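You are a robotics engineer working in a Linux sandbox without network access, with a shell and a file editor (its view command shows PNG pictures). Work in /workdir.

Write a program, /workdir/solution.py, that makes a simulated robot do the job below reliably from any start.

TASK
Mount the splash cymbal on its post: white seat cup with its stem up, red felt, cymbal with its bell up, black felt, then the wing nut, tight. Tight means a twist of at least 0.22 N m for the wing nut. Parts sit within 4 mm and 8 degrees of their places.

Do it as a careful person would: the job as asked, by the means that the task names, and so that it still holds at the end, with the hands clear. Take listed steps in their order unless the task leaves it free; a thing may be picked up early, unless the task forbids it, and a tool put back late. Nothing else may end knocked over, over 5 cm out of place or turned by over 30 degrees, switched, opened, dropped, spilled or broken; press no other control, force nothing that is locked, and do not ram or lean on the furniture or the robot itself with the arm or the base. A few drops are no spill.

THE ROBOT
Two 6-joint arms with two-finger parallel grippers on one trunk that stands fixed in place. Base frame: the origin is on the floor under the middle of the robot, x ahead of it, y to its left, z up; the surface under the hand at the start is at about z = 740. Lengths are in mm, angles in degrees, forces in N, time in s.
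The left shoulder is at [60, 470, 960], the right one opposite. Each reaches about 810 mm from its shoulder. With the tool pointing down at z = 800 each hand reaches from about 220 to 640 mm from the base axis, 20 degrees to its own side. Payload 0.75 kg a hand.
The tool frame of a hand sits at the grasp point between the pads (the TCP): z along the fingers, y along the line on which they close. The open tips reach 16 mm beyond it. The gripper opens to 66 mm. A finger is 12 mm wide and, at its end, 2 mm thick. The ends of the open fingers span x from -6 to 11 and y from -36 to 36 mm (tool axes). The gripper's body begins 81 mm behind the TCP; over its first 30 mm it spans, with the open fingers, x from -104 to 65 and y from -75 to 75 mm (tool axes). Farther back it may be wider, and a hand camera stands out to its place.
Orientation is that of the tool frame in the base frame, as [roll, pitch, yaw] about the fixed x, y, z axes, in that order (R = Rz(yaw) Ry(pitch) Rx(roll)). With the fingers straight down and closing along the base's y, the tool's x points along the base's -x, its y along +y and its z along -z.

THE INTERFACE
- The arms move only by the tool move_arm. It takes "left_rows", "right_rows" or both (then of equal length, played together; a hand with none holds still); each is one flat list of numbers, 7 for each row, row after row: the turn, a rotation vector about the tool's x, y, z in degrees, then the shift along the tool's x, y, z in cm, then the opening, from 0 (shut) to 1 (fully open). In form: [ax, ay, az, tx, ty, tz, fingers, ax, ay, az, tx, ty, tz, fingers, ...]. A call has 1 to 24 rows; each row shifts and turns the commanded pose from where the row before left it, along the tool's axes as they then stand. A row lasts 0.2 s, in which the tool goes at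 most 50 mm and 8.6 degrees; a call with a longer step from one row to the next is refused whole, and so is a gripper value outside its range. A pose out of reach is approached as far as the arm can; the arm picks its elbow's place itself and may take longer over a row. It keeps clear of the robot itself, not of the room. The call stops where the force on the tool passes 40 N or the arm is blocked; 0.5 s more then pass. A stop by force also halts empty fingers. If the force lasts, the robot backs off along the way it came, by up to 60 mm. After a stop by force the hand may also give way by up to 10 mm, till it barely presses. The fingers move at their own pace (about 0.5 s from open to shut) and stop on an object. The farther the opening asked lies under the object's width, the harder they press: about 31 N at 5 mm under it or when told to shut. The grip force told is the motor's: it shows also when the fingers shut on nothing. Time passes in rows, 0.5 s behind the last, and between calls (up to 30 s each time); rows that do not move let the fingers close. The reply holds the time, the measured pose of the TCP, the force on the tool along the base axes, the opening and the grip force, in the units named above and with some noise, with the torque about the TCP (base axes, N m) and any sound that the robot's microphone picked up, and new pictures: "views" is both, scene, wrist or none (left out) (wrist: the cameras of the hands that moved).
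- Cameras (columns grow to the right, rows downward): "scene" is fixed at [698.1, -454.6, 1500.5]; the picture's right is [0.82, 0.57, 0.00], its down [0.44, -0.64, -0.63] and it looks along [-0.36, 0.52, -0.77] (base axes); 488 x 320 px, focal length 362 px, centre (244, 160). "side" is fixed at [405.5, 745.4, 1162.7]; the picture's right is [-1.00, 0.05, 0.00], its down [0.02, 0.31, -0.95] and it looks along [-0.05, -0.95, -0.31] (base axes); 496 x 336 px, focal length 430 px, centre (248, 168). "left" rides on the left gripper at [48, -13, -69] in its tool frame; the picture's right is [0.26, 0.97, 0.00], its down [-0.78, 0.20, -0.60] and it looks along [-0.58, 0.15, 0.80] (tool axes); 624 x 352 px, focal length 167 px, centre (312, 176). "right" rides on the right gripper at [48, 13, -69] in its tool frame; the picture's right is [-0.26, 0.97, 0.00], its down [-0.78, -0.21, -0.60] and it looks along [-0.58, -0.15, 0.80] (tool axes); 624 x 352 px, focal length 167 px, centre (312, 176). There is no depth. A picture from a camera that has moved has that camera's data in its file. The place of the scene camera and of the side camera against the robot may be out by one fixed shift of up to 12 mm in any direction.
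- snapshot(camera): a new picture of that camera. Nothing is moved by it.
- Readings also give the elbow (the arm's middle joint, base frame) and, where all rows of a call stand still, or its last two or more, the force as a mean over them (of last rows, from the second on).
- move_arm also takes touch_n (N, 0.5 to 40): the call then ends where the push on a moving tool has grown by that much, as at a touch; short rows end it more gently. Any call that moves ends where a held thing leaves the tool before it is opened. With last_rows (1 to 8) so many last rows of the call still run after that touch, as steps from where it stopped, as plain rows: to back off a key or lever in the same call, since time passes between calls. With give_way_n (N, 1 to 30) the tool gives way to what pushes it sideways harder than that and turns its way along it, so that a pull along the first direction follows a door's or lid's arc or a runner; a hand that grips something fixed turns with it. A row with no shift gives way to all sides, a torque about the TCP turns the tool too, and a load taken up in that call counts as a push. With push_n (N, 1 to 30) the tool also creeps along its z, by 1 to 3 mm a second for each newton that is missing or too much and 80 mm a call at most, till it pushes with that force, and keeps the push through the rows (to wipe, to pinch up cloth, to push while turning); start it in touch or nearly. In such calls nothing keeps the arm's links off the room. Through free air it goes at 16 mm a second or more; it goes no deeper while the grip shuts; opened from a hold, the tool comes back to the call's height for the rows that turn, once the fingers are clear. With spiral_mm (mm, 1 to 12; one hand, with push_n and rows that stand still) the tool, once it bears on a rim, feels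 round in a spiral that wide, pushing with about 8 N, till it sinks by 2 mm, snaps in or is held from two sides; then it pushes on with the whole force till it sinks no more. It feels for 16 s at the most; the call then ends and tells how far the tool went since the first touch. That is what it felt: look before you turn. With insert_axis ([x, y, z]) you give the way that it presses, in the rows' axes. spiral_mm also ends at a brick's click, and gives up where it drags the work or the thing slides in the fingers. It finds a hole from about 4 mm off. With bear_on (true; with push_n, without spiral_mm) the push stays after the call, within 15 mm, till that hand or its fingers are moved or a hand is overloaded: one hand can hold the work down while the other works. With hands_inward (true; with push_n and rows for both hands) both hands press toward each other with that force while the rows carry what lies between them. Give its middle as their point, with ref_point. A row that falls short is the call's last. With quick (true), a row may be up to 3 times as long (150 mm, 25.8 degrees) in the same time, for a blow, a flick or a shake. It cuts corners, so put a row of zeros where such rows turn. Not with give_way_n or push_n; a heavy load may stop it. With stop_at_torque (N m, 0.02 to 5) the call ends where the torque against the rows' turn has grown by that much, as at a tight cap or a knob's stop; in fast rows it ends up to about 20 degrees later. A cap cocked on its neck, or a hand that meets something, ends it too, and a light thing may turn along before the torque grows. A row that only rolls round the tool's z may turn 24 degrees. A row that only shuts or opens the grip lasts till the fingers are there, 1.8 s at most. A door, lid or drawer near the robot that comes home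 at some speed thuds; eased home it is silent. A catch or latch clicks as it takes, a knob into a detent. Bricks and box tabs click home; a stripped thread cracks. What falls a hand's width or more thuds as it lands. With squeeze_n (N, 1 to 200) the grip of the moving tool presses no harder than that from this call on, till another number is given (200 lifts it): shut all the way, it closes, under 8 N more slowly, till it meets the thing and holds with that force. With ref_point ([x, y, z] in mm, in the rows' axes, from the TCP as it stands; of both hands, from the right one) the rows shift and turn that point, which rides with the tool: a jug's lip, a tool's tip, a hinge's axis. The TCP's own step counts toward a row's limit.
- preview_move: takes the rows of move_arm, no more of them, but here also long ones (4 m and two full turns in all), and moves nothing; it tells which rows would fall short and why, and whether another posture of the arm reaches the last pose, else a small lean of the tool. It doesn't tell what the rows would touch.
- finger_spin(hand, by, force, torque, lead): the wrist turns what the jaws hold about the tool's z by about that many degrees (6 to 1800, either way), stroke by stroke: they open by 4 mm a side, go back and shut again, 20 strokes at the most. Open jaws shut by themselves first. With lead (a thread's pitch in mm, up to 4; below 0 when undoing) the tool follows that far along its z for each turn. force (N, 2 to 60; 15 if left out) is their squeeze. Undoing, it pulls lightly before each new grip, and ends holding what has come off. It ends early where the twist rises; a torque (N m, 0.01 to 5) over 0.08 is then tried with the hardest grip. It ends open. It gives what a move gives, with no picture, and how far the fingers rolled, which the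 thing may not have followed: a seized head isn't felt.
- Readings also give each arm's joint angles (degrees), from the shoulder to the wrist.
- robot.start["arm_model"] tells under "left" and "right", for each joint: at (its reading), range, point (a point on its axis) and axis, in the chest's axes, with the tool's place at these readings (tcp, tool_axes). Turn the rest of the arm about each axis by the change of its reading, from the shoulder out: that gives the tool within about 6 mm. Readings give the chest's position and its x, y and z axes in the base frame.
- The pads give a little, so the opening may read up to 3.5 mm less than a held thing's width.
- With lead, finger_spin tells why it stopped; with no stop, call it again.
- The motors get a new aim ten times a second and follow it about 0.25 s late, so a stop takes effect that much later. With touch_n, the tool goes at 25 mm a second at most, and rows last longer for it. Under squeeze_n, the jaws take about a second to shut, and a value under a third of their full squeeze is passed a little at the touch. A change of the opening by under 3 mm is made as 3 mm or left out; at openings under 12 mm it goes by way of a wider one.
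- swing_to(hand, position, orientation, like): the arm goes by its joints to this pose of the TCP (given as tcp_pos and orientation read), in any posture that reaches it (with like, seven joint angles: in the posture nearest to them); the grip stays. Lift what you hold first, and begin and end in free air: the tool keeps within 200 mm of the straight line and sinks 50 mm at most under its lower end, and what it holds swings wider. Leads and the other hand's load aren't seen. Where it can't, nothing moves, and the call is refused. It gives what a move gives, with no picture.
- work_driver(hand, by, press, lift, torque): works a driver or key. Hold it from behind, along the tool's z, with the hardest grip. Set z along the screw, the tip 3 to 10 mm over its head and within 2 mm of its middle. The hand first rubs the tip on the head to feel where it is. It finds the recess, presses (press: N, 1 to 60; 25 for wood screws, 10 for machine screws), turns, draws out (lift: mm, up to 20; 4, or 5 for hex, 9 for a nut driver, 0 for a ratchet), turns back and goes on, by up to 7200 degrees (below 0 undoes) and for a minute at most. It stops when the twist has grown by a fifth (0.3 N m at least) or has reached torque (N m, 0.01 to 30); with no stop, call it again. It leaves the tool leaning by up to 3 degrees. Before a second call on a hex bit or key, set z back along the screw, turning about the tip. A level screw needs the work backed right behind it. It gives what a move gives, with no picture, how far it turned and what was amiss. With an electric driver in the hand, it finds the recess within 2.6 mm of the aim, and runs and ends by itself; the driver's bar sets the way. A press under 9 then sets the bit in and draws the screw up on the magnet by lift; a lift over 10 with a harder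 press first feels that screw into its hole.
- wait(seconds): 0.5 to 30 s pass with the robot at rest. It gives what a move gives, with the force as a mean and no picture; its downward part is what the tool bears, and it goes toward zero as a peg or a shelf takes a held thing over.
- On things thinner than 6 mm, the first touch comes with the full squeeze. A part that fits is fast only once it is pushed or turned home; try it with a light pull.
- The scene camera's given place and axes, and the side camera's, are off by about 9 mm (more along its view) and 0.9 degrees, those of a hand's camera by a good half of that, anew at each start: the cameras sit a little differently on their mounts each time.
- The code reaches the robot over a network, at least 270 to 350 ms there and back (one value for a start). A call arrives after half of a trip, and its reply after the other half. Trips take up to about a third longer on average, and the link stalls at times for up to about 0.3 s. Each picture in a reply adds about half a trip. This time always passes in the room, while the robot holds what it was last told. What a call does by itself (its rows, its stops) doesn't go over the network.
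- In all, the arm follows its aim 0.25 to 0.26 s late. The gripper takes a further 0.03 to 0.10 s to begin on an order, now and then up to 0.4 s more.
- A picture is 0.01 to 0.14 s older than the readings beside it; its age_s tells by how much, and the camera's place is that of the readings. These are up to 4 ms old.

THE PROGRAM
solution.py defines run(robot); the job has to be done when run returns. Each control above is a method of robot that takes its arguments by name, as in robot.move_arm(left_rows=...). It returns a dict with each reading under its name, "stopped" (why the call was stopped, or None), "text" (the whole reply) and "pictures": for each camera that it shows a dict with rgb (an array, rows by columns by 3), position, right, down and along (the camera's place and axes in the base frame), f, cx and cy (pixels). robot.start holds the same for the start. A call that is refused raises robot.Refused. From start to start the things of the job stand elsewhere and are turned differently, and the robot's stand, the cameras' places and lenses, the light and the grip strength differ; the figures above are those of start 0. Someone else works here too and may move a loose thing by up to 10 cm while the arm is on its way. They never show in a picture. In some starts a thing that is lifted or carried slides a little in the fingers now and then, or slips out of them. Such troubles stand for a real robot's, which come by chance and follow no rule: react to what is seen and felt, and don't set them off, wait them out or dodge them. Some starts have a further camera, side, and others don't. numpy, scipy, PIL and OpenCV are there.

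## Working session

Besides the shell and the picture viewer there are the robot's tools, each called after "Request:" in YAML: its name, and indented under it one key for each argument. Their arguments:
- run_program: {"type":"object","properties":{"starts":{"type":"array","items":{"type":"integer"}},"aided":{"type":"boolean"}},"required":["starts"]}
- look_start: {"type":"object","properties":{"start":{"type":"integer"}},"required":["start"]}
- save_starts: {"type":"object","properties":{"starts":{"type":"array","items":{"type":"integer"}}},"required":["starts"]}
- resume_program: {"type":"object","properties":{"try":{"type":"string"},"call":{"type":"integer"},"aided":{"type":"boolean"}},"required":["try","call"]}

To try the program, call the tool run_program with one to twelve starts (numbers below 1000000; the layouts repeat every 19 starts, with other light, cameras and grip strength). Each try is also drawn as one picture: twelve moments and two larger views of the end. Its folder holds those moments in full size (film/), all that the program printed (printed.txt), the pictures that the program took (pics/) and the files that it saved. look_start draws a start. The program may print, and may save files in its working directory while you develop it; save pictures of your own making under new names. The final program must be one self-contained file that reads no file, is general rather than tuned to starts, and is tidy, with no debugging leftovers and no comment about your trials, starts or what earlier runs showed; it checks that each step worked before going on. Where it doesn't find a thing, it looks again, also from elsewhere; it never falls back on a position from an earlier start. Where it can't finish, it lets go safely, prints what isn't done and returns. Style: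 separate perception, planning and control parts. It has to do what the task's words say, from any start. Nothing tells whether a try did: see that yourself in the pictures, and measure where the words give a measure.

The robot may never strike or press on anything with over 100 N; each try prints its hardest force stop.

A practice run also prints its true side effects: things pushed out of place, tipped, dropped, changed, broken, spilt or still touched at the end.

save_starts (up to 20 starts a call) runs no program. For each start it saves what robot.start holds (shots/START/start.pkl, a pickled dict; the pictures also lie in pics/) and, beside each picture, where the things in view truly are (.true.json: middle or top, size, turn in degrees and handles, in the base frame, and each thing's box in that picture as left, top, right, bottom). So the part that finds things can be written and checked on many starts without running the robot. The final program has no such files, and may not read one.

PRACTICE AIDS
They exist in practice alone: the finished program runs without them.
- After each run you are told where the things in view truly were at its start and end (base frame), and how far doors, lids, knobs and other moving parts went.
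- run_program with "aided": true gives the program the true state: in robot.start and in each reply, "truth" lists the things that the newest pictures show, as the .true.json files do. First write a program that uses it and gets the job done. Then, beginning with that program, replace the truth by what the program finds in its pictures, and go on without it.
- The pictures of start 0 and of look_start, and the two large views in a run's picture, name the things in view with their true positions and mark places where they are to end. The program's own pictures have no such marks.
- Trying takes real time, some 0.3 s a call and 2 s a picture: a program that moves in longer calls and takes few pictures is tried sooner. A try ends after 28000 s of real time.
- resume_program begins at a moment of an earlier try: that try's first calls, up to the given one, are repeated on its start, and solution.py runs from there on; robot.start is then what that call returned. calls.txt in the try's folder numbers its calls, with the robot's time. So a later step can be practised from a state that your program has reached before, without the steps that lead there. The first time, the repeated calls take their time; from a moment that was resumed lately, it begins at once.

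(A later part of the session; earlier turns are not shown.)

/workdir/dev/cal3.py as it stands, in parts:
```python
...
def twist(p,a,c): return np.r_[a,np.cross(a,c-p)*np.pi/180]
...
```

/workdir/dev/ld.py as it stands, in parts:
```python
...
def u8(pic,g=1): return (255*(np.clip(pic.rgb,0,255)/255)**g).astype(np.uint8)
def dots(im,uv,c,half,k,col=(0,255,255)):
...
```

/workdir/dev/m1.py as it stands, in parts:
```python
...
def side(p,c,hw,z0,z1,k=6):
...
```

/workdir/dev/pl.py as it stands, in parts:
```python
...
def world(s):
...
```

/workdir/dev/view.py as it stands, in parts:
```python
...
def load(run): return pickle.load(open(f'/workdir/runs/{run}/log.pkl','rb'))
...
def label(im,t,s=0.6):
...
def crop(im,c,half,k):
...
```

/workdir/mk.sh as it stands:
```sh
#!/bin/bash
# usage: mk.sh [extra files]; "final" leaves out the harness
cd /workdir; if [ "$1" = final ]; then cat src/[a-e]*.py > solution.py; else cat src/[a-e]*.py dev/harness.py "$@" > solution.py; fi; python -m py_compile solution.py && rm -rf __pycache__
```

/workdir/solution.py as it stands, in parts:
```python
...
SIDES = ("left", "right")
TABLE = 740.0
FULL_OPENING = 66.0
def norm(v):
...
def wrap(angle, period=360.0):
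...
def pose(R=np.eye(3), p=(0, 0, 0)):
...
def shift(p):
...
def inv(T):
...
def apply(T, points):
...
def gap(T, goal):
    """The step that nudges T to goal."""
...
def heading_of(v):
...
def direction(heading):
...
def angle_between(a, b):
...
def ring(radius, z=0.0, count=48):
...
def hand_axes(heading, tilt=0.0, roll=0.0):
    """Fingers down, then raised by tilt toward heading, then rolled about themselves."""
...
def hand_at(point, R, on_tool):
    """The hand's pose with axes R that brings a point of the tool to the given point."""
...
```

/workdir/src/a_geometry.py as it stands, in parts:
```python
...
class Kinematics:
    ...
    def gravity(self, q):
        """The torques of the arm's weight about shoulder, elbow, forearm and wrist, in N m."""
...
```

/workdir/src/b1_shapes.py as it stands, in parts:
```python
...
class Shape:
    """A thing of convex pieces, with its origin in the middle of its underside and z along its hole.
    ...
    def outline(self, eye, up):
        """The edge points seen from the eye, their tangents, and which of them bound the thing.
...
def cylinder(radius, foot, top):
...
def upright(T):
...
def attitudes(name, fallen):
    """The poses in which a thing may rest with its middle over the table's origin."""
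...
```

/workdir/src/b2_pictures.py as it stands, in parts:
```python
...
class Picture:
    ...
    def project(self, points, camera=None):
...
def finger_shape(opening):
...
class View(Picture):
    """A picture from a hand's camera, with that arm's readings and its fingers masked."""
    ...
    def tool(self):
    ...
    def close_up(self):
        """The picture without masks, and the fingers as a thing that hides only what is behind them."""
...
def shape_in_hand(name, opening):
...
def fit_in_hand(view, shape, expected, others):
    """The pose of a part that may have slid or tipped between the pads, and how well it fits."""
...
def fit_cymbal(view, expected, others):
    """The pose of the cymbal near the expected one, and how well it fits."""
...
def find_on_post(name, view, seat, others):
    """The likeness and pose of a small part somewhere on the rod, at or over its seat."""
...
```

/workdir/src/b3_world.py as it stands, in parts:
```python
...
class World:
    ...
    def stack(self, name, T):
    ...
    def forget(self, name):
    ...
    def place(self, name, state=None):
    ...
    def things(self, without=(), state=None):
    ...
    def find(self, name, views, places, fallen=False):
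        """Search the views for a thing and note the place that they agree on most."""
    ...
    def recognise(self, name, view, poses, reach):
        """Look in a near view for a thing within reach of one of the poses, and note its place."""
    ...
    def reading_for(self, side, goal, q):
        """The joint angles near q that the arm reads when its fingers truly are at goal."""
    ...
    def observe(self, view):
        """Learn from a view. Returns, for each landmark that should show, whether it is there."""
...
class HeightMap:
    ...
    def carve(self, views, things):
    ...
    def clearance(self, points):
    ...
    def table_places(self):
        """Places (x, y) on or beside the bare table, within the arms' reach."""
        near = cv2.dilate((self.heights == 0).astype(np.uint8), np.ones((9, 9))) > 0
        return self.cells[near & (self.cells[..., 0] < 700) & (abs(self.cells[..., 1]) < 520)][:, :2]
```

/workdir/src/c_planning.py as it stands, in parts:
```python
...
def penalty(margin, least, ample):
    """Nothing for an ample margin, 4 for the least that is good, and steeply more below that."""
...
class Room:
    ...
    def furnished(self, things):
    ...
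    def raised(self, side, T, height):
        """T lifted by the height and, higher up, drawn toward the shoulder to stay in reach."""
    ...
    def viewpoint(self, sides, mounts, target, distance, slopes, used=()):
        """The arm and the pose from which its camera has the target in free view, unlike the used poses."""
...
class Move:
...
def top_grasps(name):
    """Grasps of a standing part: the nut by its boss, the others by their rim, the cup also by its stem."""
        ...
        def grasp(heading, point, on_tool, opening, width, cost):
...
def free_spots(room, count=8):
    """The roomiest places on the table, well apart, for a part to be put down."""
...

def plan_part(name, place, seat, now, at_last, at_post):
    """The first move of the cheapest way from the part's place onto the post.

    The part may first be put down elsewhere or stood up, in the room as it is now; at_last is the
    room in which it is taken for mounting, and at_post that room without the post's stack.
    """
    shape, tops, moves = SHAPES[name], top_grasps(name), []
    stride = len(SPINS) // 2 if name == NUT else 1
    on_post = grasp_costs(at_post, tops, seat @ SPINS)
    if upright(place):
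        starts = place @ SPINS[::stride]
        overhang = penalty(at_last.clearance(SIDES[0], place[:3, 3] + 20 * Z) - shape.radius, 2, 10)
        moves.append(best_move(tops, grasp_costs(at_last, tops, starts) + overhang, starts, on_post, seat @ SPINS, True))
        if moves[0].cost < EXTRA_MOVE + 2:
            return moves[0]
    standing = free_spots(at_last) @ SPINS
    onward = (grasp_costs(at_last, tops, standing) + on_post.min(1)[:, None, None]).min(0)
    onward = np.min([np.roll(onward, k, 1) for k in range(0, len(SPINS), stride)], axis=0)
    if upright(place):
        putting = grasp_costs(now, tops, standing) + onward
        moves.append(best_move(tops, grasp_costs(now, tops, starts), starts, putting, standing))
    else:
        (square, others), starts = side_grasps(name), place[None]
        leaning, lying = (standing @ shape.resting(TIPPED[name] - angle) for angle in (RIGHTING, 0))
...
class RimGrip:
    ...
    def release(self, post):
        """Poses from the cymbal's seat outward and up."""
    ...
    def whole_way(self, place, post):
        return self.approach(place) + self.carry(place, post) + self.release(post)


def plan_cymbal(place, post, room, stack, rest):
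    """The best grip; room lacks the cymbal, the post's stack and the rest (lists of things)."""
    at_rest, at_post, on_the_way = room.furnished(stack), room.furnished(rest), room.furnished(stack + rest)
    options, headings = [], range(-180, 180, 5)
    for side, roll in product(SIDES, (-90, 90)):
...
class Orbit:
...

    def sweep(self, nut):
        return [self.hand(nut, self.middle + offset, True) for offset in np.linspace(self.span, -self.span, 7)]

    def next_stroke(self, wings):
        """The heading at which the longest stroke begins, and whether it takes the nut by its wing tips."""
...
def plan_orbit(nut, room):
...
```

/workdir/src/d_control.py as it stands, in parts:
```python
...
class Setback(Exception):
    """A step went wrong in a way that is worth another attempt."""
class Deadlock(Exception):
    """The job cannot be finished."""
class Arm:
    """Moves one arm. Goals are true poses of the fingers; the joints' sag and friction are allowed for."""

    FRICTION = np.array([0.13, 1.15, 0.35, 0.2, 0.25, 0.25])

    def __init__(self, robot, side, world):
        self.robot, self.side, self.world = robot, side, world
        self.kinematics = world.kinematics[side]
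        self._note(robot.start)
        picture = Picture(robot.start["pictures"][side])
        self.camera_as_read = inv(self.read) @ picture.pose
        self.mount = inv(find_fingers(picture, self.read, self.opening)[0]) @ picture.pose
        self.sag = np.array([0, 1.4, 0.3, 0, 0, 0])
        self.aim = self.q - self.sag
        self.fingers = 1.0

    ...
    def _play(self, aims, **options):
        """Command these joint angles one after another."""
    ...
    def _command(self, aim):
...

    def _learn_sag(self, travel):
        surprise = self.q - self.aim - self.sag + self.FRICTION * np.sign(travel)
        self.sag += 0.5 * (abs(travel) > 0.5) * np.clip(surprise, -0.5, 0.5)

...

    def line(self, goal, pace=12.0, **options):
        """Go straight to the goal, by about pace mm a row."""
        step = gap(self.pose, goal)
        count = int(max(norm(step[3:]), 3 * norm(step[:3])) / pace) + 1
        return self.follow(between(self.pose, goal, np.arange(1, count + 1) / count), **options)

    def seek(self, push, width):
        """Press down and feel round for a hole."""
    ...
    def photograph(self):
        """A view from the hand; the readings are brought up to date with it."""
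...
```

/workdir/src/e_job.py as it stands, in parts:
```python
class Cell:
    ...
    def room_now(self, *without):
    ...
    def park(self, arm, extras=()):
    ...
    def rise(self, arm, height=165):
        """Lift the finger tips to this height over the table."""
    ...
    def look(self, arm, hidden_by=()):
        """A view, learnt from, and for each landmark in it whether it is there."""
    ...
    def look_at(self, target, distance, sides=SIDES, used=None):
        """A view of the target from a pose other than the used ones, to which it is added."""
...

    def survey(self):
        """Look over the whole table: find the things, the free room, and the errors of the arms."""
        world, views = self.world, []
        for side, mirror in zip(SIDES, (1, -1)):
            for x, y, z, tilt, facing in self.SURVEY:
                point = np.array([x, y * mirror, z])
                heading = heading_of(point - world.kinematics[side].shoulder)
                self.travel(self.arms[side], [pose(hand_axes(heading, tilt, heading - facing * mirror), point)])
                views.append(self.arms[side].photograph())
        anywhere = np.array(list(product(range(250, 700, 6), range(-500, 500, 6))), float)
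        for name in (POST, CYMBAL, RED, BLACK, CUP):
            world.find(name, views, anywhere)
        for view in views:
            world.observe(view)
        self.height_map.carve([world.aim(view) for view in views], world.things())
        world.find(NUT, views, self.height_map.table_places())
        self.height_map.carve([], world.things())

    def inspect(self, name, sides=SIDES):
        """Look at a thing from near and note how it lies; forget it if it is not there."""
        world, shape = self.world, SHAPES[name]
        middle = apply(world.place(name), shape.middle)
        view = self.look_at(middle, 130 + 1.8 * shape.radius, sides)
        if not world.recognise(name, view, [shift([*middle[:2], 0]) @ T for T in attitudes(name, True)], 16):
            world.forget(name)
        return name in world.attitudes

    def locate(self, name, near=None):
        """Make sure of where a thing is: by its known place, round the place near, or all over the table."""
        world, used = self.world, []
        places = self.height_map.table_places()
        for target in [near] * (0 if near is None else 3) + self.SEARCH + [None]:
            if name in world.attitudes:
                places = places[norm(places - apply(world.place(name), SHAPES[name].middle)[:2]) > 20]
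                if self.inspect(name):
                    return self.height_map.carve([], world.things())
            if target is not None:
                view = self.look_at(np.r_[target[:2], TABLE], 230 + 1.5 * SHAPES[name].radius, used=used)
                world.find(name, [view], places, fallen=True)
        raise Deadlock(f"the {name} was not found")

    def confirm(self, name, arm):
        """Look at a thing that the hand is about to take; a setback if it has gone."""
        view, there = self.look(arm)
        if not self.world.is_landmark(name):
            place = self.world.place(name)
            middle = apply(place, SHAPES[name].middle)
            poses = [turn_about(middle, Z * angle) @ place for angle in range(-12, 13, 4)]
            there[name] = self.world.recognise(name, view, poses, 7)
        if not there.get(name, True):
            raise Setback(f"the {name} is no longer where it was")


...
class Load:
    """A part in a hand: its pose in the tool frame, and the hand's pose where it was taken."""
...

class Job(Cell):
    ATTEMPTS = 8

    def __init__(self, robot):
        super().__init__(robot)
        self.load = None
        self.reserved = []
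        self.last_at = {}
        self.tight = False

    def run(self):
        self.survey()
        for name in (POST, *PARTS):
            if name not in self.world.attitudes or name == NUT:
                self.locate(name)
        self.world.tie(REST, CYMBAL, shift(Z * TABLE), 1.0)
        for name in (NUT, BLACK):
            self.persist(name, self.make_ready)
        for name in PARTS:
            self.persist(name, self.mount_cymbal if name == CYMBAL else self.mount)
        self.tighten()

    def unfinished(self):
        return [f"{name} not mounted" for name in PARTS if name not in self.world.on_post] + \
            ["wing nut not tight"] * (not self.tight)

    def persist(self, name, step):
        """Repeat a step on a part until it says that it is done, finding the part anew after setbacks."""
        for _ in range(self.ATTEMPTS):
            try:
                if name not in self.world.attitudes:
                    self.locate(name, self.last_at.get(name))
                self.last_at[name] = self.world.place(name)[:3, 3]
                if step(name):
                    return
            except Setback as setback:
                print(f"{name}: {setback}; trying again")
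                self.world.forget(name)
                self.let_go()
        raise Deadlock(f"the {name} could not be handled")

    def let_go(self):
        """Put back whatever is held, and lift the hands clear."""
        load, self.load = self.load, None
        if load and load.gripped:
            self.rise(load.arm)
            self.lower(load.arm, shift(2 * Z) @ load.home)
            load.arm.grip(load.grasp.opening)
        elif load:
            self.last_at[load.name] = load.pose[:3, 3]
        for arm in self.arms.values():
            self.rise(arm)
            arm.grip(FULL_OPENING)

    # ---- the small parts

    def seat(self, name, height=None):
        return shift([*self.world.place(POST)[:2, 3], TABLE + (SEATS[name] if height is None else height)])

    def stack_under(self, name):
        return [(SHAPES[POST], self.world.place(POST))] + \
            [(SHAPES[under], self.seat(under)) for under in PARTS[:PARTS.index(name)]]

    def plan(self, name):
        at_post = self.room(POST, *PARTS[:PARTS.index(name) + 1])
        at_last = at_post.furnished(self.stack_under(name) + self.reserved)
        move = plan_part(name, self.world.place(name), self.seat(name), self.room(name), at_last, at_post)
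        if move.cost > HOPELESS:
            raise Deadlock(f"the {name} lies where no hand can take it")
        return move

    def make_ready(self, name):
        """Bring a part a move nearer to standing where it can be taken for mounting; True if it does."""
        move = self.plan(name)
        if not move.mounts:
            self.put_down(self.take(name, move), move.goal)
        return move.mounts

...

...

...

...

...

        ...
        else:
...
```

```bash
cd /workdir; cat > dev/sub.py <<'E'
def sub(f,a,b):
    f=f if '/' in f else [x for x in __import__('glob').glob('/workdir/src/'+f+'*')][0]
    s=open(f).read(); assert s.count(a)==1,(f,s.count(a),a); open(f,'w').write(s.replace(a,b))
def between(f,a,b,new):
    f=f if '/' in f else [x for x in __import__('glob').glob('/workdir/src/'+f+'*')][0]
    s=open(f).read(); assert s.count(a)==1,(f,s.count(a),a); i=s.index(a); j=len(s) if b is None else s.index(b,i+1); open(f,'w').write(s[:i]+new+s[j:])
E
python - <<'E'
import sys; sys.path.insert(0,'dev')
from sub import *
sub('d','''    FRICTION = np.array([0.13, 1.15, 0.35, 0.2, 0.25, 0.25])

''','')
sub('d','''        self.sag = np.array([0, 1.4, 0.3, 0, 0, 0])
        self.aim = self.q - self.sag
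''','''        self.extra_sag = np.zeros(6)
        self.aim = self.q - self._sag(self.q)
''')
between('d','    def _learn_sag(','    def line(','''    def _sag(self, q):
        shoulder, elbow = self.kinematics.gravity(q)[:2]
        return self.extra_sag + [0, 0.15 + 0.175 * shoulder, 0.09 * elbow, 0, 0, 0]

    def _friction(self, q):
        """By how much friction makes the joints trail their aims."""
        return np.array([0.16, 0.45 + 0.105 * abs(self.kinematics.gravity(q)[0]), 0.42, 0.2, 0.25, 0.22])

    def _learn_sag(self, travel):
        surprise = self.q - self.aim - self._sag(self.q) + self._friction(self.q) * np.sign(travel)
        self.extra_sag += 0.4 * (abs(travel) > 0.5) * np.clip(surprise, -0.4, 0.4)

    def relax(self):
        """Stay here and press on nothing."""
        self._command(self.q - self._sag(self.q))

    def swing(self, q):
        """Go through free air to the joint angles q, straight in the joints; a refused swing is halved."""
        travel = q - self.q
        try:
            self._command(q - self._sag(q) + self._friction(q) * np.tanh(travel / 0.1))
        except self.robot.Refused:
            if abs(travel).max() < 8:
                raise Setback("a swing was refused") from None
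            self.swing(q - travel / 2)
            return self.swing(q)
        if self.stopped:
            raise Setback(self.stopped)
        self._learn_sag(travel)

    def follow(self, poses, free=True, **options):
        """Pass through the poses, a row for each; False if stopped, which in free air is a setback."""
        path = [self.q]
        for T in poses:
            path.append(self.world.reading_for(self.side, T, path[-1]))
        lead, aims = np.clip((self.aim + self._sag(self.q) - self.q) / self._friction(self.q), -1, 1), []
        for before, q in zip(path, path[1:]):
            lead = np.clip(lead + (q - before) / 0.06, -1, 1)
            aims.append(np.clip(q - self._sag(q) + lead * self._friction(q), *self.kinematics.range.T))
        arrived = self._play(aims, **options)
        if free and not arrived:
            raise Setback(self.stopped)
        if free:
            self._learn_sag(np.trunc(lead) * abs(path[-1] - path[0]))
        return arrived

    def settle(self, goal, tolerance=1.5):
        """In free air near the goal, make up for what the hand is still off."""
        for _ in range(2):
            if norm(gap(self.pose, goal)[3:]) > tolerance:
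                miss = self.q - self.world.reading_for(self.side, goal, self.q)
                self.extra_sag += 0.7 * np.clip(miss, -0.6, 0.6)
                self.follow([goal] * 2)

''')
E
cat > dev/harness.py <<'E'


# ---- dev harness
import pickle, builtins, traceback, os, zlib, base64
np.set_printoptions(precision=1,suppress=True,linewidth=220)
_f=open('dev.txt','w'); _S={}
def dbg(*a): builtins.print(f"#{_S['r'].n}",*a,file=_f,flush=True)
def print(*a): builtins.print(*a); dbg('PRINT',*a)
TN={'seat cup':CUP,'red cymbal felt':RED,'black cymbal felt':BLACK,'splash cymbal':CYMBAL,'wing nut':NUT}
VIEWS=[]; SAGS=[]; CHECK={}; RESUME=None
class Spy:
    def __init__(s,robot): s.r=robot; s.start=robot.start; s.Refused=robot.Refused; s.n=0; s.t=0; s.truth={}; s.calls=[]; s._tr(robot.start)
    def _tr(s,r):
        for t in r.get('truth') or []: s.truth[TN.get(t['name'],t['name'])]=dict(t,n=s.n)
    def __getattr__(s,name):
        def f(**k):
            try: r=getattr(s.r,name)(**k)
            except s.Refused as e: dbg('REFUSED',name,str(e)[:200]); raise
            s.n+=1; s.t=r.get('t',s.t); s._tr(r); s.last=r
            s.calls.append((name,k,{a:b for a,b in r.items() if a!='pictures'}))
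            extra=[l[:150] for l in r.get('text','').split('\n') if l and not l.startswith(('left_','right_','t:','chest','picture','left joints','right joints','stops so far','stopped in'))]
            if name!='snapshot' and (extra or r.get('stopped')): dbg('  !',name,(r.get('stopped') or '')[:90],*extra)
            return r
        return f
def tru(name):
    t=_S['r'].truth.get(name)
    return '' if t is None or t['n']!=_S['r'].n else f"true {np.array(t['centre']).astype(int)} y{t['yaw']:.0f} t{t['tilt']:.0f} z{t['foot_top_z'][0]-TABLE:.0f}"
def dp(name,T): return f"{apply(T,SHAPES[name].middle)} y{heading_of(T[:3,0]):.0f} t{angle_between(T[:3,2],Z):.0f}"
def hook(owner,name,after=None,before=None):
    old=getattr(owner,name) if owner else globals()[name]
    def new(*a,**k):
        if before: before(*a,**k)
        r=old(*a,**k)
        if after: after(r,*a,**k)
        return r
    setattr(owner,name,new) if owner else globals().__setitem__(name,new)
def _view(v,arm):
    VIEWS.append(dict(n=_S['r'].n,v=v,fits=[],truth=dict(_S['r'].truth)))
hook(Arm,'photograph',_view)
def _obs(there,W,v):
    e=[e for e in VIEWS if e.get('v') is v][0]; e.update(things={n:W.place(n) for n in W.attitudes},there=dict(there),on=set(W.on_post))
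    dbg('  look',v.side[0],v.tool[:3,3].round(),'corr',gap(_S['T0'],v.tool)[3:],''.join({CYMBAL:'y'}.get(k,k[0] if k!=CUP else 'c').upper() if x else {CYMBAL:'y'}.get(k,k[0] if k!=CUP else 'c') for k,x in there.items()))
hook(World,'observe',_obs,lambda W,v:_S.update(T0=W.aim(v).tool))
def _fit(name,T): VIEWS[-1]['fits'].append((name,T))
hook(World,'find',lambda r,W,n,*a,**k: dbg('find',n,r and dp(n,W.place(n)),tru(n)))
hook(None,'rest_match',lambda r,p,n,*a: _S.__setitem__('sc',_S.get('sc',[])+[r and round(float(r.score),2)]))
hook(World,'recognise',lambda r,W,n,*a: (dbg('recognise',n,_S['sc'],r and dp(n,W.place(n)),tru(n)),r and _fit(n,W.place(n))),lambda *a:_S.update(sc=[]))
hook(None,'fit_in_hand',lambda r,v,sh,E,o: (lambda n:(dbg('  hand',n,f'{r[1]:.2f}','d',gap(inv(v.tool)@E,inv(v.tool)@r[0]),dp(n,r[0]),tru(n),'op',v.opening),_fit(n,r[0])))(_S['j'].load.name))
hook(None,'fit_cymbal',lambda r,v,E,o: (dbg('  cymbal',f'{r[1]:.2f}','d',gap(E,r[0]),dp(CYMBAL,r[0]),tru(CYMBAL)),_fit(CYMBAL,r[0])))
hook(None,'find_on_post',lambda r,n,v,s,o: (dbg('  onpost',n,r and f'{r.score:.2f} {gap(s,r.pose)[3:]} y{heading_of(r.pose[:3,0]):.0f} t{angle_between(r.pose[:3,2],Z):.0f}',tru(n)),r and _fit(n,r.pose)))
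def _plan(m,name,*a):
    T=m.start@m.grasp.hand; G=m.goal@m.grasp.hand
    dbg('PLAN',name,m.grasp.side,f"{m.cost:.0f} w{m.grasp.width} t{angle_between(T[:3,2],-Z):.0f} h{heading_of(T[:3,2]):.0f} at {m.start[:2,3]} ->",'post' if m.mounts else (m.goal[:2,3],'up' if upright(m.goal) else 'lie'),f"t{angle_between(G[:3,2],-Z):.0f} h{heading_of(G[:3,2]):.0f}")
hook(None,'plan_part',_plan)
hook(None,'plan_cymbal',lambda g,*a: dbg('PLAN cymbal',g.side,g.roll,g.taking,g.placing,round(g.cost))); hook(None,'plan_orbit',lambda g,*a: dbg('PLAN orbit',g.side,g.tilt,round(g.middle),g.span))
def _follow(r,a,poses,free=True,**k):
    m=gap(poses[-1],a.pose)
    if not free or norm(m[3:])>4: dbg('  move',a.side[0],'' if free else 'contact',a.pose[:3,3],'miss',m,'F',a.force,*(('M',round(a.torque[2],2),'op',a.opening) if k else ()))
hook(Arm,'follow',_follow)
hook(Arm,'_learn_sag',None,lambda a,t: SAGS.append((_S['r'].calls[-1][0],a.side,a.q-a.aim,t,a.kinematics.gravity(a.q),a.extra_sag.copy())))
hook(Arm,'settle',lambda r,a,g,*x: norm(_S['m'])>1.5 and dbg('  settle',_S['m'],gap(g,a.pose)[3:]),lambda a,g,*x:_S.update(m=gap(g,a.pose)[3:]))
hook(Arm,'grip',lambda r,a,o,**k: o==0 and dbg('  grip',a.opening))
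hook(Arm,'seek',lambda r,a,*x: dbg('  seek',a.pose[:3,3]))
hook(Job,'__init__',lambda r,j,robot:_S.update(j=j))
hook(Room,'route',lambda r,*a: len(r)>1 and dbg('  route',len(r)))
def _check(j,name,step):
    w=j.world
    if _S['r'].n not in CHECK: dbg('STEP',name,step.__name__)
    CHECK[_S['r'].n]=pickle.dumps(dict(world={k:v for k,v in vars(w).items() if k!='kinematics'},heights=j.height_map.heights.astype(np.int16),
        arms={s:{k:v for k,v in vars(a).items() if k not in('robot','world','kinematics')} for s,a in j.arms.items()},
        job={k:v for k,v in vars(j).items() if k in('last_at','tight')},model=_S['model'],n=_S['r'].n))
hook(Job,'persist',None,_check)
def _resume(robot,c):
    robot.n=c['n']; robot.start={'chest position':[0,0,960],'arm_model':c['model']}
    def init(a,r,side,world): a.robot,a.world,a.kinematics=r,world,world.kinematics[side]; vars(a).update(c['arms'][side])
    Arm.__init__=init
    def survey(j):
        vars(j.world).update(c['world']); vars(j).update(c['job']); j.height_map.heights=c['heights'].astype(float); j.height_map.carve([],[])
    Job.survey=survey; Job.find_all=lambda j:None
    persist=Job.persist
    Job.persist=lambda j,name,step: None if (name in j.world.on_post and step.__name__!='tighten') else persist(j,name,step)
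_run=run
def run(robot):
    robot=_S['r']=Spy(robot)
    if RESUME: _resume(robot,pickle.loads(zlib.decompress(base64.b64decode(RESUME))))
    _S['model']=robot.start['arm_model']
    try: _run(robot)
    except Exception: dbg(traceback.format_exc()); builtins.print('CRASH',traceback.format_exc()[-300:])
    finally:
        dbg('END t',robot.t); j=_S['j']
        for e in VIEWS:
            v=e.pop('v'); e.update(side=v.side,read=v.read,q=v.q,opening=v.opening,mount=v.mount,pose=v.pose,f=v.f,centre=v.centre,jpg=cv2.imencode('.jpg',v.rgb.astype(np.uint8)[...,::-1],[cv2.IMWRITE_JPEG_QUALITY,97,cv2.IMWRITE_JPEG_SAMPLING_FACTOR,cv2.IMWRITE_JPEG_SAMPLING_FACTOR_444])[1])
        pickle.dump(dict(views=VIEWS,calls=robot.calls,model=_S['model'],state=j.world.state,cov=j.world.covariance,heights=j.height_map.heights,sags=SAGS,check=CHECK),open('log.pkl','wb'))
E
cat > rs.sh <<'E'
#!/bin/bash
# usage: rs.sh RUN CALL [extra files]: build solution.py that resumes from the checkpoint
cd /workdir; r=$1; n=$2; shift 2; ./mk.sh "$@"; python - $r $n <<'P'
import pickle,sys,zlib,base64
C=pickle.load(open(f'/workdir/runs/{sys.argv[1]}/log.pkl','rb'))['check']
open('/workdir/solution.py','a').write('\nRESUME=%r\n'%base64.b64encode(zlib.compress(C[int(sys.argv[2])])))
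P
E
chmod +x rs.sh
cat > dev/lv.py <<'E'
from ld import *
def views(run):
    L=load(run); out=[]
    for e in L['views']:
        rgb=cv2.imdecode(e['jpg'],1)[...,::-1]
        P=e['pose']; d=dict(rgb=rgb,f=e['f'],cx=e['centre'][0]+.5,cy=e['centre'][1]+.5,position=P[:3,3],right=P[:3,0],down=P[:3,1],along=P[:3,2])
        v=View(d,e['side'],e['read'],e['q'],e['opening'],e['mount']); v.e=e; out.append(v)
    return L,out
if __name__=='__main__':
    import sys
    run=sorted(glob.glob('/workdir/runs/*'+sys.argv[1]))[-1].split('/')[-1]; L,V=views(run); ims=[]
    ns=eval(sys.argv[2]); half=int(sys.argv[3]) if len(sys.argv)>3 else 0
    for v in V:
        if v.e['n'] in ns:
            fits=v.e['fits']; c=v.project(apply(fits[-1][1],SHAPES[fits[-1][0]].middle)) if fits and half else v.project(apply(v.tool,TIP)) if half else v.centre
            h=half or (312,176); k=200/half if half else 1
            im=crop(u8(v,0.8),c,h,k); bare,fg=v.close_up()
            for n,T in fits: dots(im,v.project(bare.outline(NUT_FROM_NEAR if n==NUT else SHAPES[n],T,fg).points),c,h,k)
            ims.append(label(im,v.e['n']))
    montage(ims,min(len(ims),4 if half else 3))
E
```

```text
(no output)
```

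```bash
cd /workdir; python - <<'E'
import sys; sys.path.insert(0,'dev')
from sub import *
sub('b3','''(self.cells[..., 0] < 700) & (abs(self.cells[..., 1]) < 520)''','''(self.cells[..., 0] < 700) & (abs(self.cells[..., 1]) < 440)''')
sub('b3','''"""Places (x, y) on or beside the bare table, within the arms' reach."""''','''"""Places (x, y) on or beside the bare table, between the robot's shoulders."""''')
# planning
sub('c','''def plan_part(name, place, seat, now, at_last, at_post):''','''def plan_part(name, place, seat, now, at_last, at_post, reserved):''')
sub('c','''    room in which it is taken for mounting, and at_post that room without the post's stack.
    """
    shape, tops, moves = SHAPES[name], top_grasps(name), []''','''    room in which it is taken for mounting, and at_post that room without the post's stack. Till then
    it has to keep out of the reserved spaces (shape, pose).
    """
    shape, tops, moves, spare = SHAPES[name], top_grasps(name), [], at_last.furnished(reserved)''')
sub('c','overhang = penalty(at_last.clearance(','overhang = penalty(spare.clearance(')
sub('c','standing = free_spots(at_last) @ SPINS','standing = free_spots(spare) @ SPINS')
sub('c','''        return self.approach(place) + self.carry(place, post) + self.release(post)
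''','''        return self.approach(place) + self.carry(place, post) + self.release(post)

    def corridor(self, place):
        """The spaces (shape, pose) in which the hand comes close to the table."""
        space = Shape(None, [cylinder(45, 0, 40)])
        return [(space, shift(np.r_[place[:2, 3], TABLE] - radius * direction(self.taking))) for radius in (110, 160, 210)]
''')
between('e','    def survey(self):','    def confirm(','''    def survey(self):
        """Look over the whole table: find the round things, the free room, and the errors of the arms."""
        world, views = self.world, []
        for side, mirror in zip(SIDES, (1, -1)):
            for x, y, z, tilt, facing in self.SURVEY:
                point = np.array([x, y * mirror, z])
                heading = heading_of(point - world.kinematics[side].shoulder)
                self.travel(self.arms[side], [pose(hand_axes(heading, tilt, heading - facing * mirror), point)])
                views.append(self.arms[side].photograph())
        anywhere = np.array(list(product(range(250, 700, 6), range(-440, 440, 6))), float)
        for name in (POST, CYMBAL, RED, BLACK, CUP):
            world.find(name, views, anywhere)
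        for view in views:
            world.observe(view)
        self.height_map.carve([world.aim(view) for view in views], world.things())
        return views

    def inspect(self, name, sides=SIDES):
        """Look at a thing from near and note how it lies; forget it if it is not there."""
        world, shape = self.world, SHAPES[name]
        middle = apply(world.place(name), shape.middle)
        view = self.look_at(middle, 130 + 1.8 * shape.radius, sides)
        if not world.recognise(name, view, [shift([*middle[:2], 0]) @ T for T in attitudes(name, True)], 16):
            world.forget(name)
        return name in world.attitudes

    def locate(self, name, views=(), near=None):
        """Make sure of where a thing is: by its known place, the views, round the place near, or all over."""
        world, used, places = self.world, [], self.height_map.table_places()
        targets = [near] * (0 if near is None else 3) + self.SEARCH
        for _ in range(2 * len(targets)):
            if name in world.attitudes or world.find(name, views, places, fallen=True):
                places = places[norm(places - apply(world.place(name), SHAPES[name].middle)[:2]) > 25]
                if self.inspect(name):
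                    return self.height_map.carve([], world.things())
            elif targets:
                views = [self.look_at(np.r_[targets.pop(0)[:2], TABLE], 230 + 1.5 * SHAPES[name].radius, used=used)]
            else:
                break
        raise Deadlock(f"the {name} was not found")

''')
between('e','class Job(Cell):',None,'''class Job(Cell):
    """The steps of the job. Each takes a part's name and tells whether it is done."""

    ATTEMPTS = 10

    def __init__(self, robot):
        super().__init__(robot)
        self.load = None
        self.reserved = []
        self.last_at = {}
        self.tight = False

    def run(self):
        self.find_all(self.survey())
        self.clear_way()
        for name in PARTS:
            self.persist(name, {CYMBAL: self.mount_cymbal, NUT: self.fasten}.get(name, self.mount))

    def unfinished(self):
        return [f"{name} not mounted" for name in PARTS if name not in self.world.on_post] + \\
            ["wing nut not tight"] * (not self.tight)

    def find_all(self, views):
        for name in (POST, *PARTS):
            if name not in self.world.attitudes:
                self.locate(name, views)
        self.world.tie(REST, CYMBAL, shift(Z * TABLE), 1.0)

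    def persist(self, name, step):
        """Repeat a step until it is done, finding its part anew after setbacks."""
        for _ in range(self.ATTEMPTS):
            try:
                if name not in self.world.attitudes:
                    self.find_again(name)
                self.last_at[name] = self.world.place(name)[:3, 3]
                if step(name):
                    return
            except Setback as setback:
                print(f"{name}: {setback}; trying again")
                self.world.forget(name)
                self.let_go()
        raise Deadlock(f"the {name} could not be handled")

    def find_again(self, name):
        near, seat = self.last_at.get(name), self.seat(name)[:3, 3]
        by_the_post = near is not None and norm((near - seat)[:2]) < 30
        if not (by_the_post and self.sits(name, self.look_at(seat, 110 + 1.8 * SHAPES[name].radius))):
            self.locate(name, near=near)

    def let_go(self):
        """Put back whatever is held, and lift the hands clear."""
        load, self.load = self.load, None
        if load and load.gripped:
            self.rise(load.arm)
            self.lower(load.arm, shift(2 * Z) @ load.home)
            load.arm.grip(load.grasp.opening)
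        elif load:
            self.last_at[load.name] = load.pose[:3, 3]
        for arm in self.arms.values():
            self.rise(arm)
            arm.grip(FULL_OPENING)

    # ---- the post

    def seat(self, name, height=None):
        return shift([*self.world.place(POST)[:2, 3], TABLE + (SEATS[name] if height is None else height)])

    def stack_under(self, name):
        return [(SHAPES[POST], self.world.place(POST))] + \\
            [(SHAPES[under], self.seat(under)) for under in PARTS[:PARTS.index(name)]]

    def sits(self, name, view):
        """Whether the view shows the part on the post, at its seat or, the nut, anywhere on its thread."""
        seat, others = self.seat(name), self.world.things([name])
        if name == CYMBAL:
            T, share = fit_cymbal(view, seat, others)
            seen = share > 0.4 and norm(apply(T, HOLE) - apply(seat, HOLE)) < 6
        else:
            score, T = find_on_post(name, view, seat, others) or (0, seat)
            seen = score > 0.6 * RECOGNISED[name] and (name == NUT or T[2, 3] < seat[2, 3] + 3.5)
        if seen:
            self.world.stack(name, T if name == NUT or angle_between(T[:3, 2], Z) > 2.5 and name == CYMBAL else seat)
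        return seen

    # ---- the small parts

    def plan(self, name):
        at_post = self.room(POST, *PARTS[:PARTS.index(name) + 1])
        reserved = self.reserved if name in (BLACK, NUT) and CYMBAL not in self.world.on_post else []
        move = plan_part(name, self.world.place(name), self.seat(name), self.room(name),
                         at_post.furnished(self.stack_under(name)), at_post, reserved)
        if move.cost > HOPELESS:
            raise Setback("it lies where no hand can take it")
        return move

    def make_ready(self, name):
        """Bring a part a move nearer to standing where it can be taken for mounting."""
        move = self.plan(name)
        if not move.mounts:
            self.put_down(self.take(name, move), move.goal)
        return move.mounts

    def mount(self, name):
        if name not in self.world.on_post:
            move = self.plan(name)
            (self.put_on if move.mounts else self.put_down)(self.take(name, move), move.goal)
        return name in self.world.on_post

    def take(self, name, move):
        world, room, grasp = self.world, self.room(), move.grasp
        arm, spin = self.arms[grasp.side], inv(world.place(name)) @ move.start
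        hand = lambda height: room.raised(arm.side, world.place(name) @ spin @ grasp.hand, height)
        self.travel(arm, [hand(height) for height in (150, 45, 0)])
        arm.grip(grasp.opening)
        self.confirm(name, arm)
        for height, pace in ((50, 12), (15, 6)):
            arm.line(hand(height), pace)
            self.confirm(name, arm)
        arm.settle(hand(15), 2.5)
        if not arm.line(hand(0), 4, free=False) or gap(hand(0), arm.pose)[5] > 5:
            raise Setback("the fingers did not get down")
        home, held = arm.pose, inv(arm.pose) @ world.place(name) @ spin
        held[1, 3] = inv(grasp.hand)[1, 3]
        arm.grip(0, squeeze_n=4 if name in FELTS else 200)
        if abs(arm.opening - grasp.width) > 7:
            arm.grip(grasp.opening)
            raise Setback("the grip missed")
        world.forget(name)
        self.load = Load(name, arm, grasp, held, home)
        arm.line(room.raised(arm.side, home, 40), 10)
        self.see_load()
        self.rise(arm)
        return self.load

    def see_load(self):
        """Measure how the part sits in the fingers; a setback if it is gone."""
        load = self.load
        shape = shape_in_hand(load.name, load.arm.opening)
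        view = self.look(load.arm, [(shape, load.pose)])[0]
        T, share = fit_in_hand(view, shape, load.pose, self.world.things())
        if not load.gripped:
            raise Setback("it slipped out of the fingers")
        if share > 0.4:
            load.held = inv(load.arm.pose) @ T

    def lower(self, arm, goal):
        """Bring a hand down to a goal on the table."""
        path = [self.room().raised(arm.side, goal, height) for height in (150, 20, 0)]
        self.travel(arm, path)
        arm.line(path[1])
        arm.line(goal, 3, free=False)

    def put_down(self, load, goal):
        self.lower(load.arm, shift(0.5 * Z) @ goal @ inv(load.held))
        if not load.gripped:
            raise Setback("it slipped out of the fingers")
        load.arm.grip(load.grasp.opening)
        self.load = None
        self.last_at[load.name] = goal[:3, 3]
        self.world.put(load.name, pose(p=[*apply(goal, SHAPES[load.name].middle)[:2], TABLE]), 5)
        self.rise(load.arm)
        self.inspect(load.name)

    def put_on(self, load, goal):
        """Thread the part onto the rod, lower it to its seat, let go and see that it sits there."""
        name, arm, spin = load.name, load.arm, pose(goal[:3, :3])
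        over = lambda height, aside=(0, 0, 0): shift(aside) @ self.seat(name, height) @ spin @ inv(load.held)
        height = lambda: load.pose[2, 3] - TABLE
        self.travel(arm, [over(152), over(SEATS[name])])
        entered = 107 if name in FELTS else 113
        for aside in [(0, 0, 0), (0, 0, 0), *ring(2.5, 0, 4)]:
            arm.line(over(132), 6)
            self.see_load()
            arm.line(over(123, aside), 3)
            arm.settle(over(123, aside))
            arm.line(over(entered, aside), 2.5, free=False)
            if name == NUT or name == CUP and height() > entered + 2.5:
                arm.seek(5, 4)
            self.see_load()
            if height() < entered + 2.5 and norm(gap(load.pose, self.seat(name))[3:5]) < 3.5:
                break
        else:
            raise Setback("it would not go onto the rod")
        for stop in () if name == NUT else (98, SEATS[name] + 1):
            arm.line(over(stop), 3, free=False)
            if name == CUP and height() > stop + 2.5:
                arm.seek(5, 4)
        arm.grip(load.grasp.opening)
        self.load, self.last_at[name] = None, goal[:3, 3]
        self.rise(arm, 150)
        if not self.sits(name, self.look(arm)[0]):
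            raise Setback("it does not sit on the post")

    # ---- the cymbal

    def plan_cymbal(self, *ignored):
        rest = [(SHAPES[REST], self.world.place(REST))]
        return plan_cymbal(self.world.place(CYMBAL), self.seat(CYMBAL)[:3, 3],
                           self.room(POST, REST, *PARTS[:3], *ignored), self.stack_under(CYMBAL), rest)

    def clear_way(self):
        """Stand the last two parts up, out of the way of the hand that will take the cymbal."""
        grip, freer = self.plan_cymbal(NUT), self.plan_cymbal(NUT, BLACK)
        self.reserved = (freer if freer.cost + EXTRA_MOVE < grip.cost else grip).corridor(self.world.place(CYMBAL))
        for name in (NUT, BLACK):
            self.persist(name, self.make_ready)

    def mount_cymbal(self, name):
        world = self.world
        if name in world.on_post:
            return True
        for other in (BLACK, NUT):
            self.locate(other, near=self.last_at[other])
        grip = self.plan_cymbal()
        if grip.cost > self.plan_cymbal(NUT, BLACK).cost + 2 * EXTRA_MOVE:
            self.clear_way()
            grip = self.plan_cymbal()
        if grip.cost > HOPELESS:
            raise Setback("it lies where no hand can take it")
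        arm = self.arms[grip.side]
        if self.inspect(name, [grip.side]):
            world.tie(REST, CYMBAL, shift(Z * TABLE), 1.0)
            self.pinch(arm, grip)
            self.hang(arm, grip)
        return name in world.on_post

    def pinch(self, arm, grip):
        """Take the cymbal off its rest and carry it over the post."""
        world, post = self.world, self.seat(CYMBAL)[:3, 3]
        approach = lambda: grip.approach(world.place(CYMBAL))
        self.travel(arm, grip.whole_way(world.place(CYMBAL), post))
        arm.grip(grip.OPENING)
        for stage, pace in ((1, 12), (2, 5)):
            self.confirm(CYMBAL, arm)
            arm.line(approach()[stage], pace)
        self.look(arm)
        arm.settle(approach()[2], 2.5)
        arm.line(approach()[3], 5, free=False)
        place = world.place(CYMBAL)
        world.forget(CYMBAL)
        arm.grip(0, squeeze_n=8)
        arm.line(grip.hand(place[:3, 3], grip.taking, grip.DEPTH, 68, 8), 3, free=False)
        arm.grip(0, squeeze_n=200)
        carry = grip.carry(place, post)
        arm.line(carry[0], 6)
        arm.line(carry[-1], 14)

    def hang(self, arm, grip):
        """Lower the cymbal onto the post under the eye of the other hand's camera."""
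        world, watcher, shape = self.world, self.other(arm), SHAPES[CYMBAL]
        held = grip.held()
        self.last_at[CYMBAL] = self.seat(CYMBAL)[:3, 3]
        extras = [(shape, arm.pose @ held)]
        room = self.room_now().furnished(extras)
        T = room.viewpoint([watcher.side], {watcher.side: watcher.mount}, self.seat(CYMBAL, 85)[:3, 3], 260, (42, 50, 58))[1]
        self.travel(watcher, [T], extras)
        R = arm.pose[:3, :3]
        over = lambda height: hand_at(self.seat(CYMBAL, height)[:3, 3], R, apply(held, HOLE))

        def see():
            view = self.look(watcher, [(shape, arm.pose @ held)])[0]
            T, share = fit_cymbal(view, arm.pose @ held, [(finger_shape(arm.opening), arm.pose)] + world.things())
            if share < 0.4:
                raise Setback("it is not in the fingers")
            return inv(arm.pose) @ T

        held = see()
        arm.line(over(132), 6)
        held = see()
        arm.line(over(122), 3)
        for height in (108, 100, 94):
            arm.line(over(height), 3, free=False)
            held = see()
        arm.grip(grip.RELEASE)
        for T in grip.release(self.seat(CYMBAL)[:3, 3])[2:]:
            arm.line(T, 6)
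        if not self.sits(CYMBAL, self.look(watcher, [(shape, self.seat(CYMBAL))])[0]):
            raise Setback("it does not sit on its felt")
        self.park(watcher)

    # ---- the nut

    def fasten(self, name):
        if self.mount(name):
            self.tighten()
        return self.tight

    def see_nut(self, arm):
        """The heading of the nut's wings and the middle of its underside."""
        if not self.sits(NUT, self.look(arm)[0]):
            raise Setback("it is not on the rod")
        return heading_of(self.world.place(NUT)[:3, 0]), self.world.place(NUT)[:3, 3]

    def tighten(self):
        """Turn the nut stroke by stroke until it stays put under a measured twist."""
        nut = self.last_at[NUT] = self.world.place(NUT)[:3, 3]
        orbit = plan_orbit(nut, self.room(NUT, POST, CUP, RED, BLACK))
        arm = self.arms[orbit.side]
        self.travel(arm, [shift(45 * Z) @ orbit.hand(nut, orbit.middle, False), *orbit.sweep(nut)])
        arm.grip(FULL_OPENING)
        wings, nut = self.see_nut(arm)
        arm.line(orbit.hand(nut, orbit.middle, True), 6)
        stalls = proofs = 0
        for _ in range(70):
            start, by_wings = orbit.next_stroke(wings)
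            arm.follow(orbit.arc(nut, orbit.heading(arm.pose), start, by_wings, 8))
            arm.settle(orbit.hand(nut, start, by_wings), 2)
            resisted = self.stroke(arm, orbit, nut, start, by_wings, 0.3 if stalls else 0.5)
            before, (wings, nut) = wings, self.see_nut(arm)
            stayed = abs(wrap(wings - before, 180)) < 5
            stalls, proofs = stayed * (stalls + 1), stayed * (proofs + resisted)
            if stalls >= 3 and proofs and nut[2] < TABLE + SEATS[NUT] + 3:
                self.tight = True
                return
            if stalls > 6:
                break
        raise Deadlock("the nut does not get tight")

    def stroke(self, arm, orbit, nut, start, by_wings, torque):
        """Grip the nut, turn it clockwise and let go; True if its resistance reached the torque."""
        arm.grip(0, squeeze_n=200)
        width, end, resisted = arm.opening, orbit.middle - orbit.span, False
        snug = nut[2] < TABLE + SEATS[NUT] + 2
        headings = np.linspace(start, end, 2 + snug * int((start - end) / 24))
        for first, last in zip(headings, headings[1:]) if abs(width - (45.5 if by_wings else 20.5)) < 4 else ():
            arc = orbit.arc(nut, first, last, by_wings, 3 if snug else 6)
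            resisted = not arm.follow(arc, free=False, stop_at_torque=torque) and "torque" in arm.stopped
            if arm.stopped or norm(gap(arc[-1], arm.pose)[3:]) > 6 or abs(arm.opening - width) > 2:
                arm.relax()
                break
        arm.grip(FULL_OPENING)
        return resisted


def run(robot):
    job = Job(robot)
    try:
        job.run()
    except (Deadlock, Setback, robot.Refused) as problem:
        print(f"Stopped: {problem}. Not done: {', '.join(job.unfinished())}.")
    job.let_go()
    for arm in job.arms.values():
        job.park(arm)
''')
sub('c','''    def sweep(self, nut):''','''    def heading(self, hand):
        return self.middle + wrap(heading_of(hand[:3, 1]) - 90 - self.middle)

    def sweep(self, nut):''')
E
sed -i 's/Job.survey=survey; Job.find_all=lambda j:None/Job.survey=survey; Job.find_all=lambda j,v:None; cw=Job.clear_way; Job.clear_way=lambda j:(setattr(Job,"clear_way",cw), None if j.world.on_post else cw(j))/; /^    persist=Job.persist/d; /^    Job.persist=lambda/d' dev/harness.py
sed -i "s/if k in('last_at','tight')/if k in('last_at','tight')/" dev/harness.py; ./mk.sh; tail -22 solution.py | head -12
```

```text
        arms={s:{k:v for k,v in vars(a).items() if k not in('robot','world','kinematics')} for s,a in j.arms.items()},
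        job={k:v for k,v in vars(j).items() if k in('last_at','tight')},model=_S['model'],n=_S['r'].n))
hook(Job,'persist',None,_check)
def _resume(robot,c):
    robot.n=c['n']; robot.start={'chest position':[0,0,960],'arm_model':c['model']}
    def init(a,r,side,world): a.robot,a.world,a.kinematics=r,world,world.kinematics[side]; vars(a).update(c['arms'][side])
    Arm.__init__=init
    def survey(j):
        vars(j.world).update(c['world']); vars(j).update(c['job']); j.height_map.heights=c['heights'].astype(float); j.height_map.carve([],[])
    Job.survey=survey; Job.find_all=lambda j,v:None; cw=Job.clear_way; Job.clear_way=lambda j:(setattr(Job,"clear_way",cw), None if j.world.on_post else cw(j))
_run=run
def run(robot):
```

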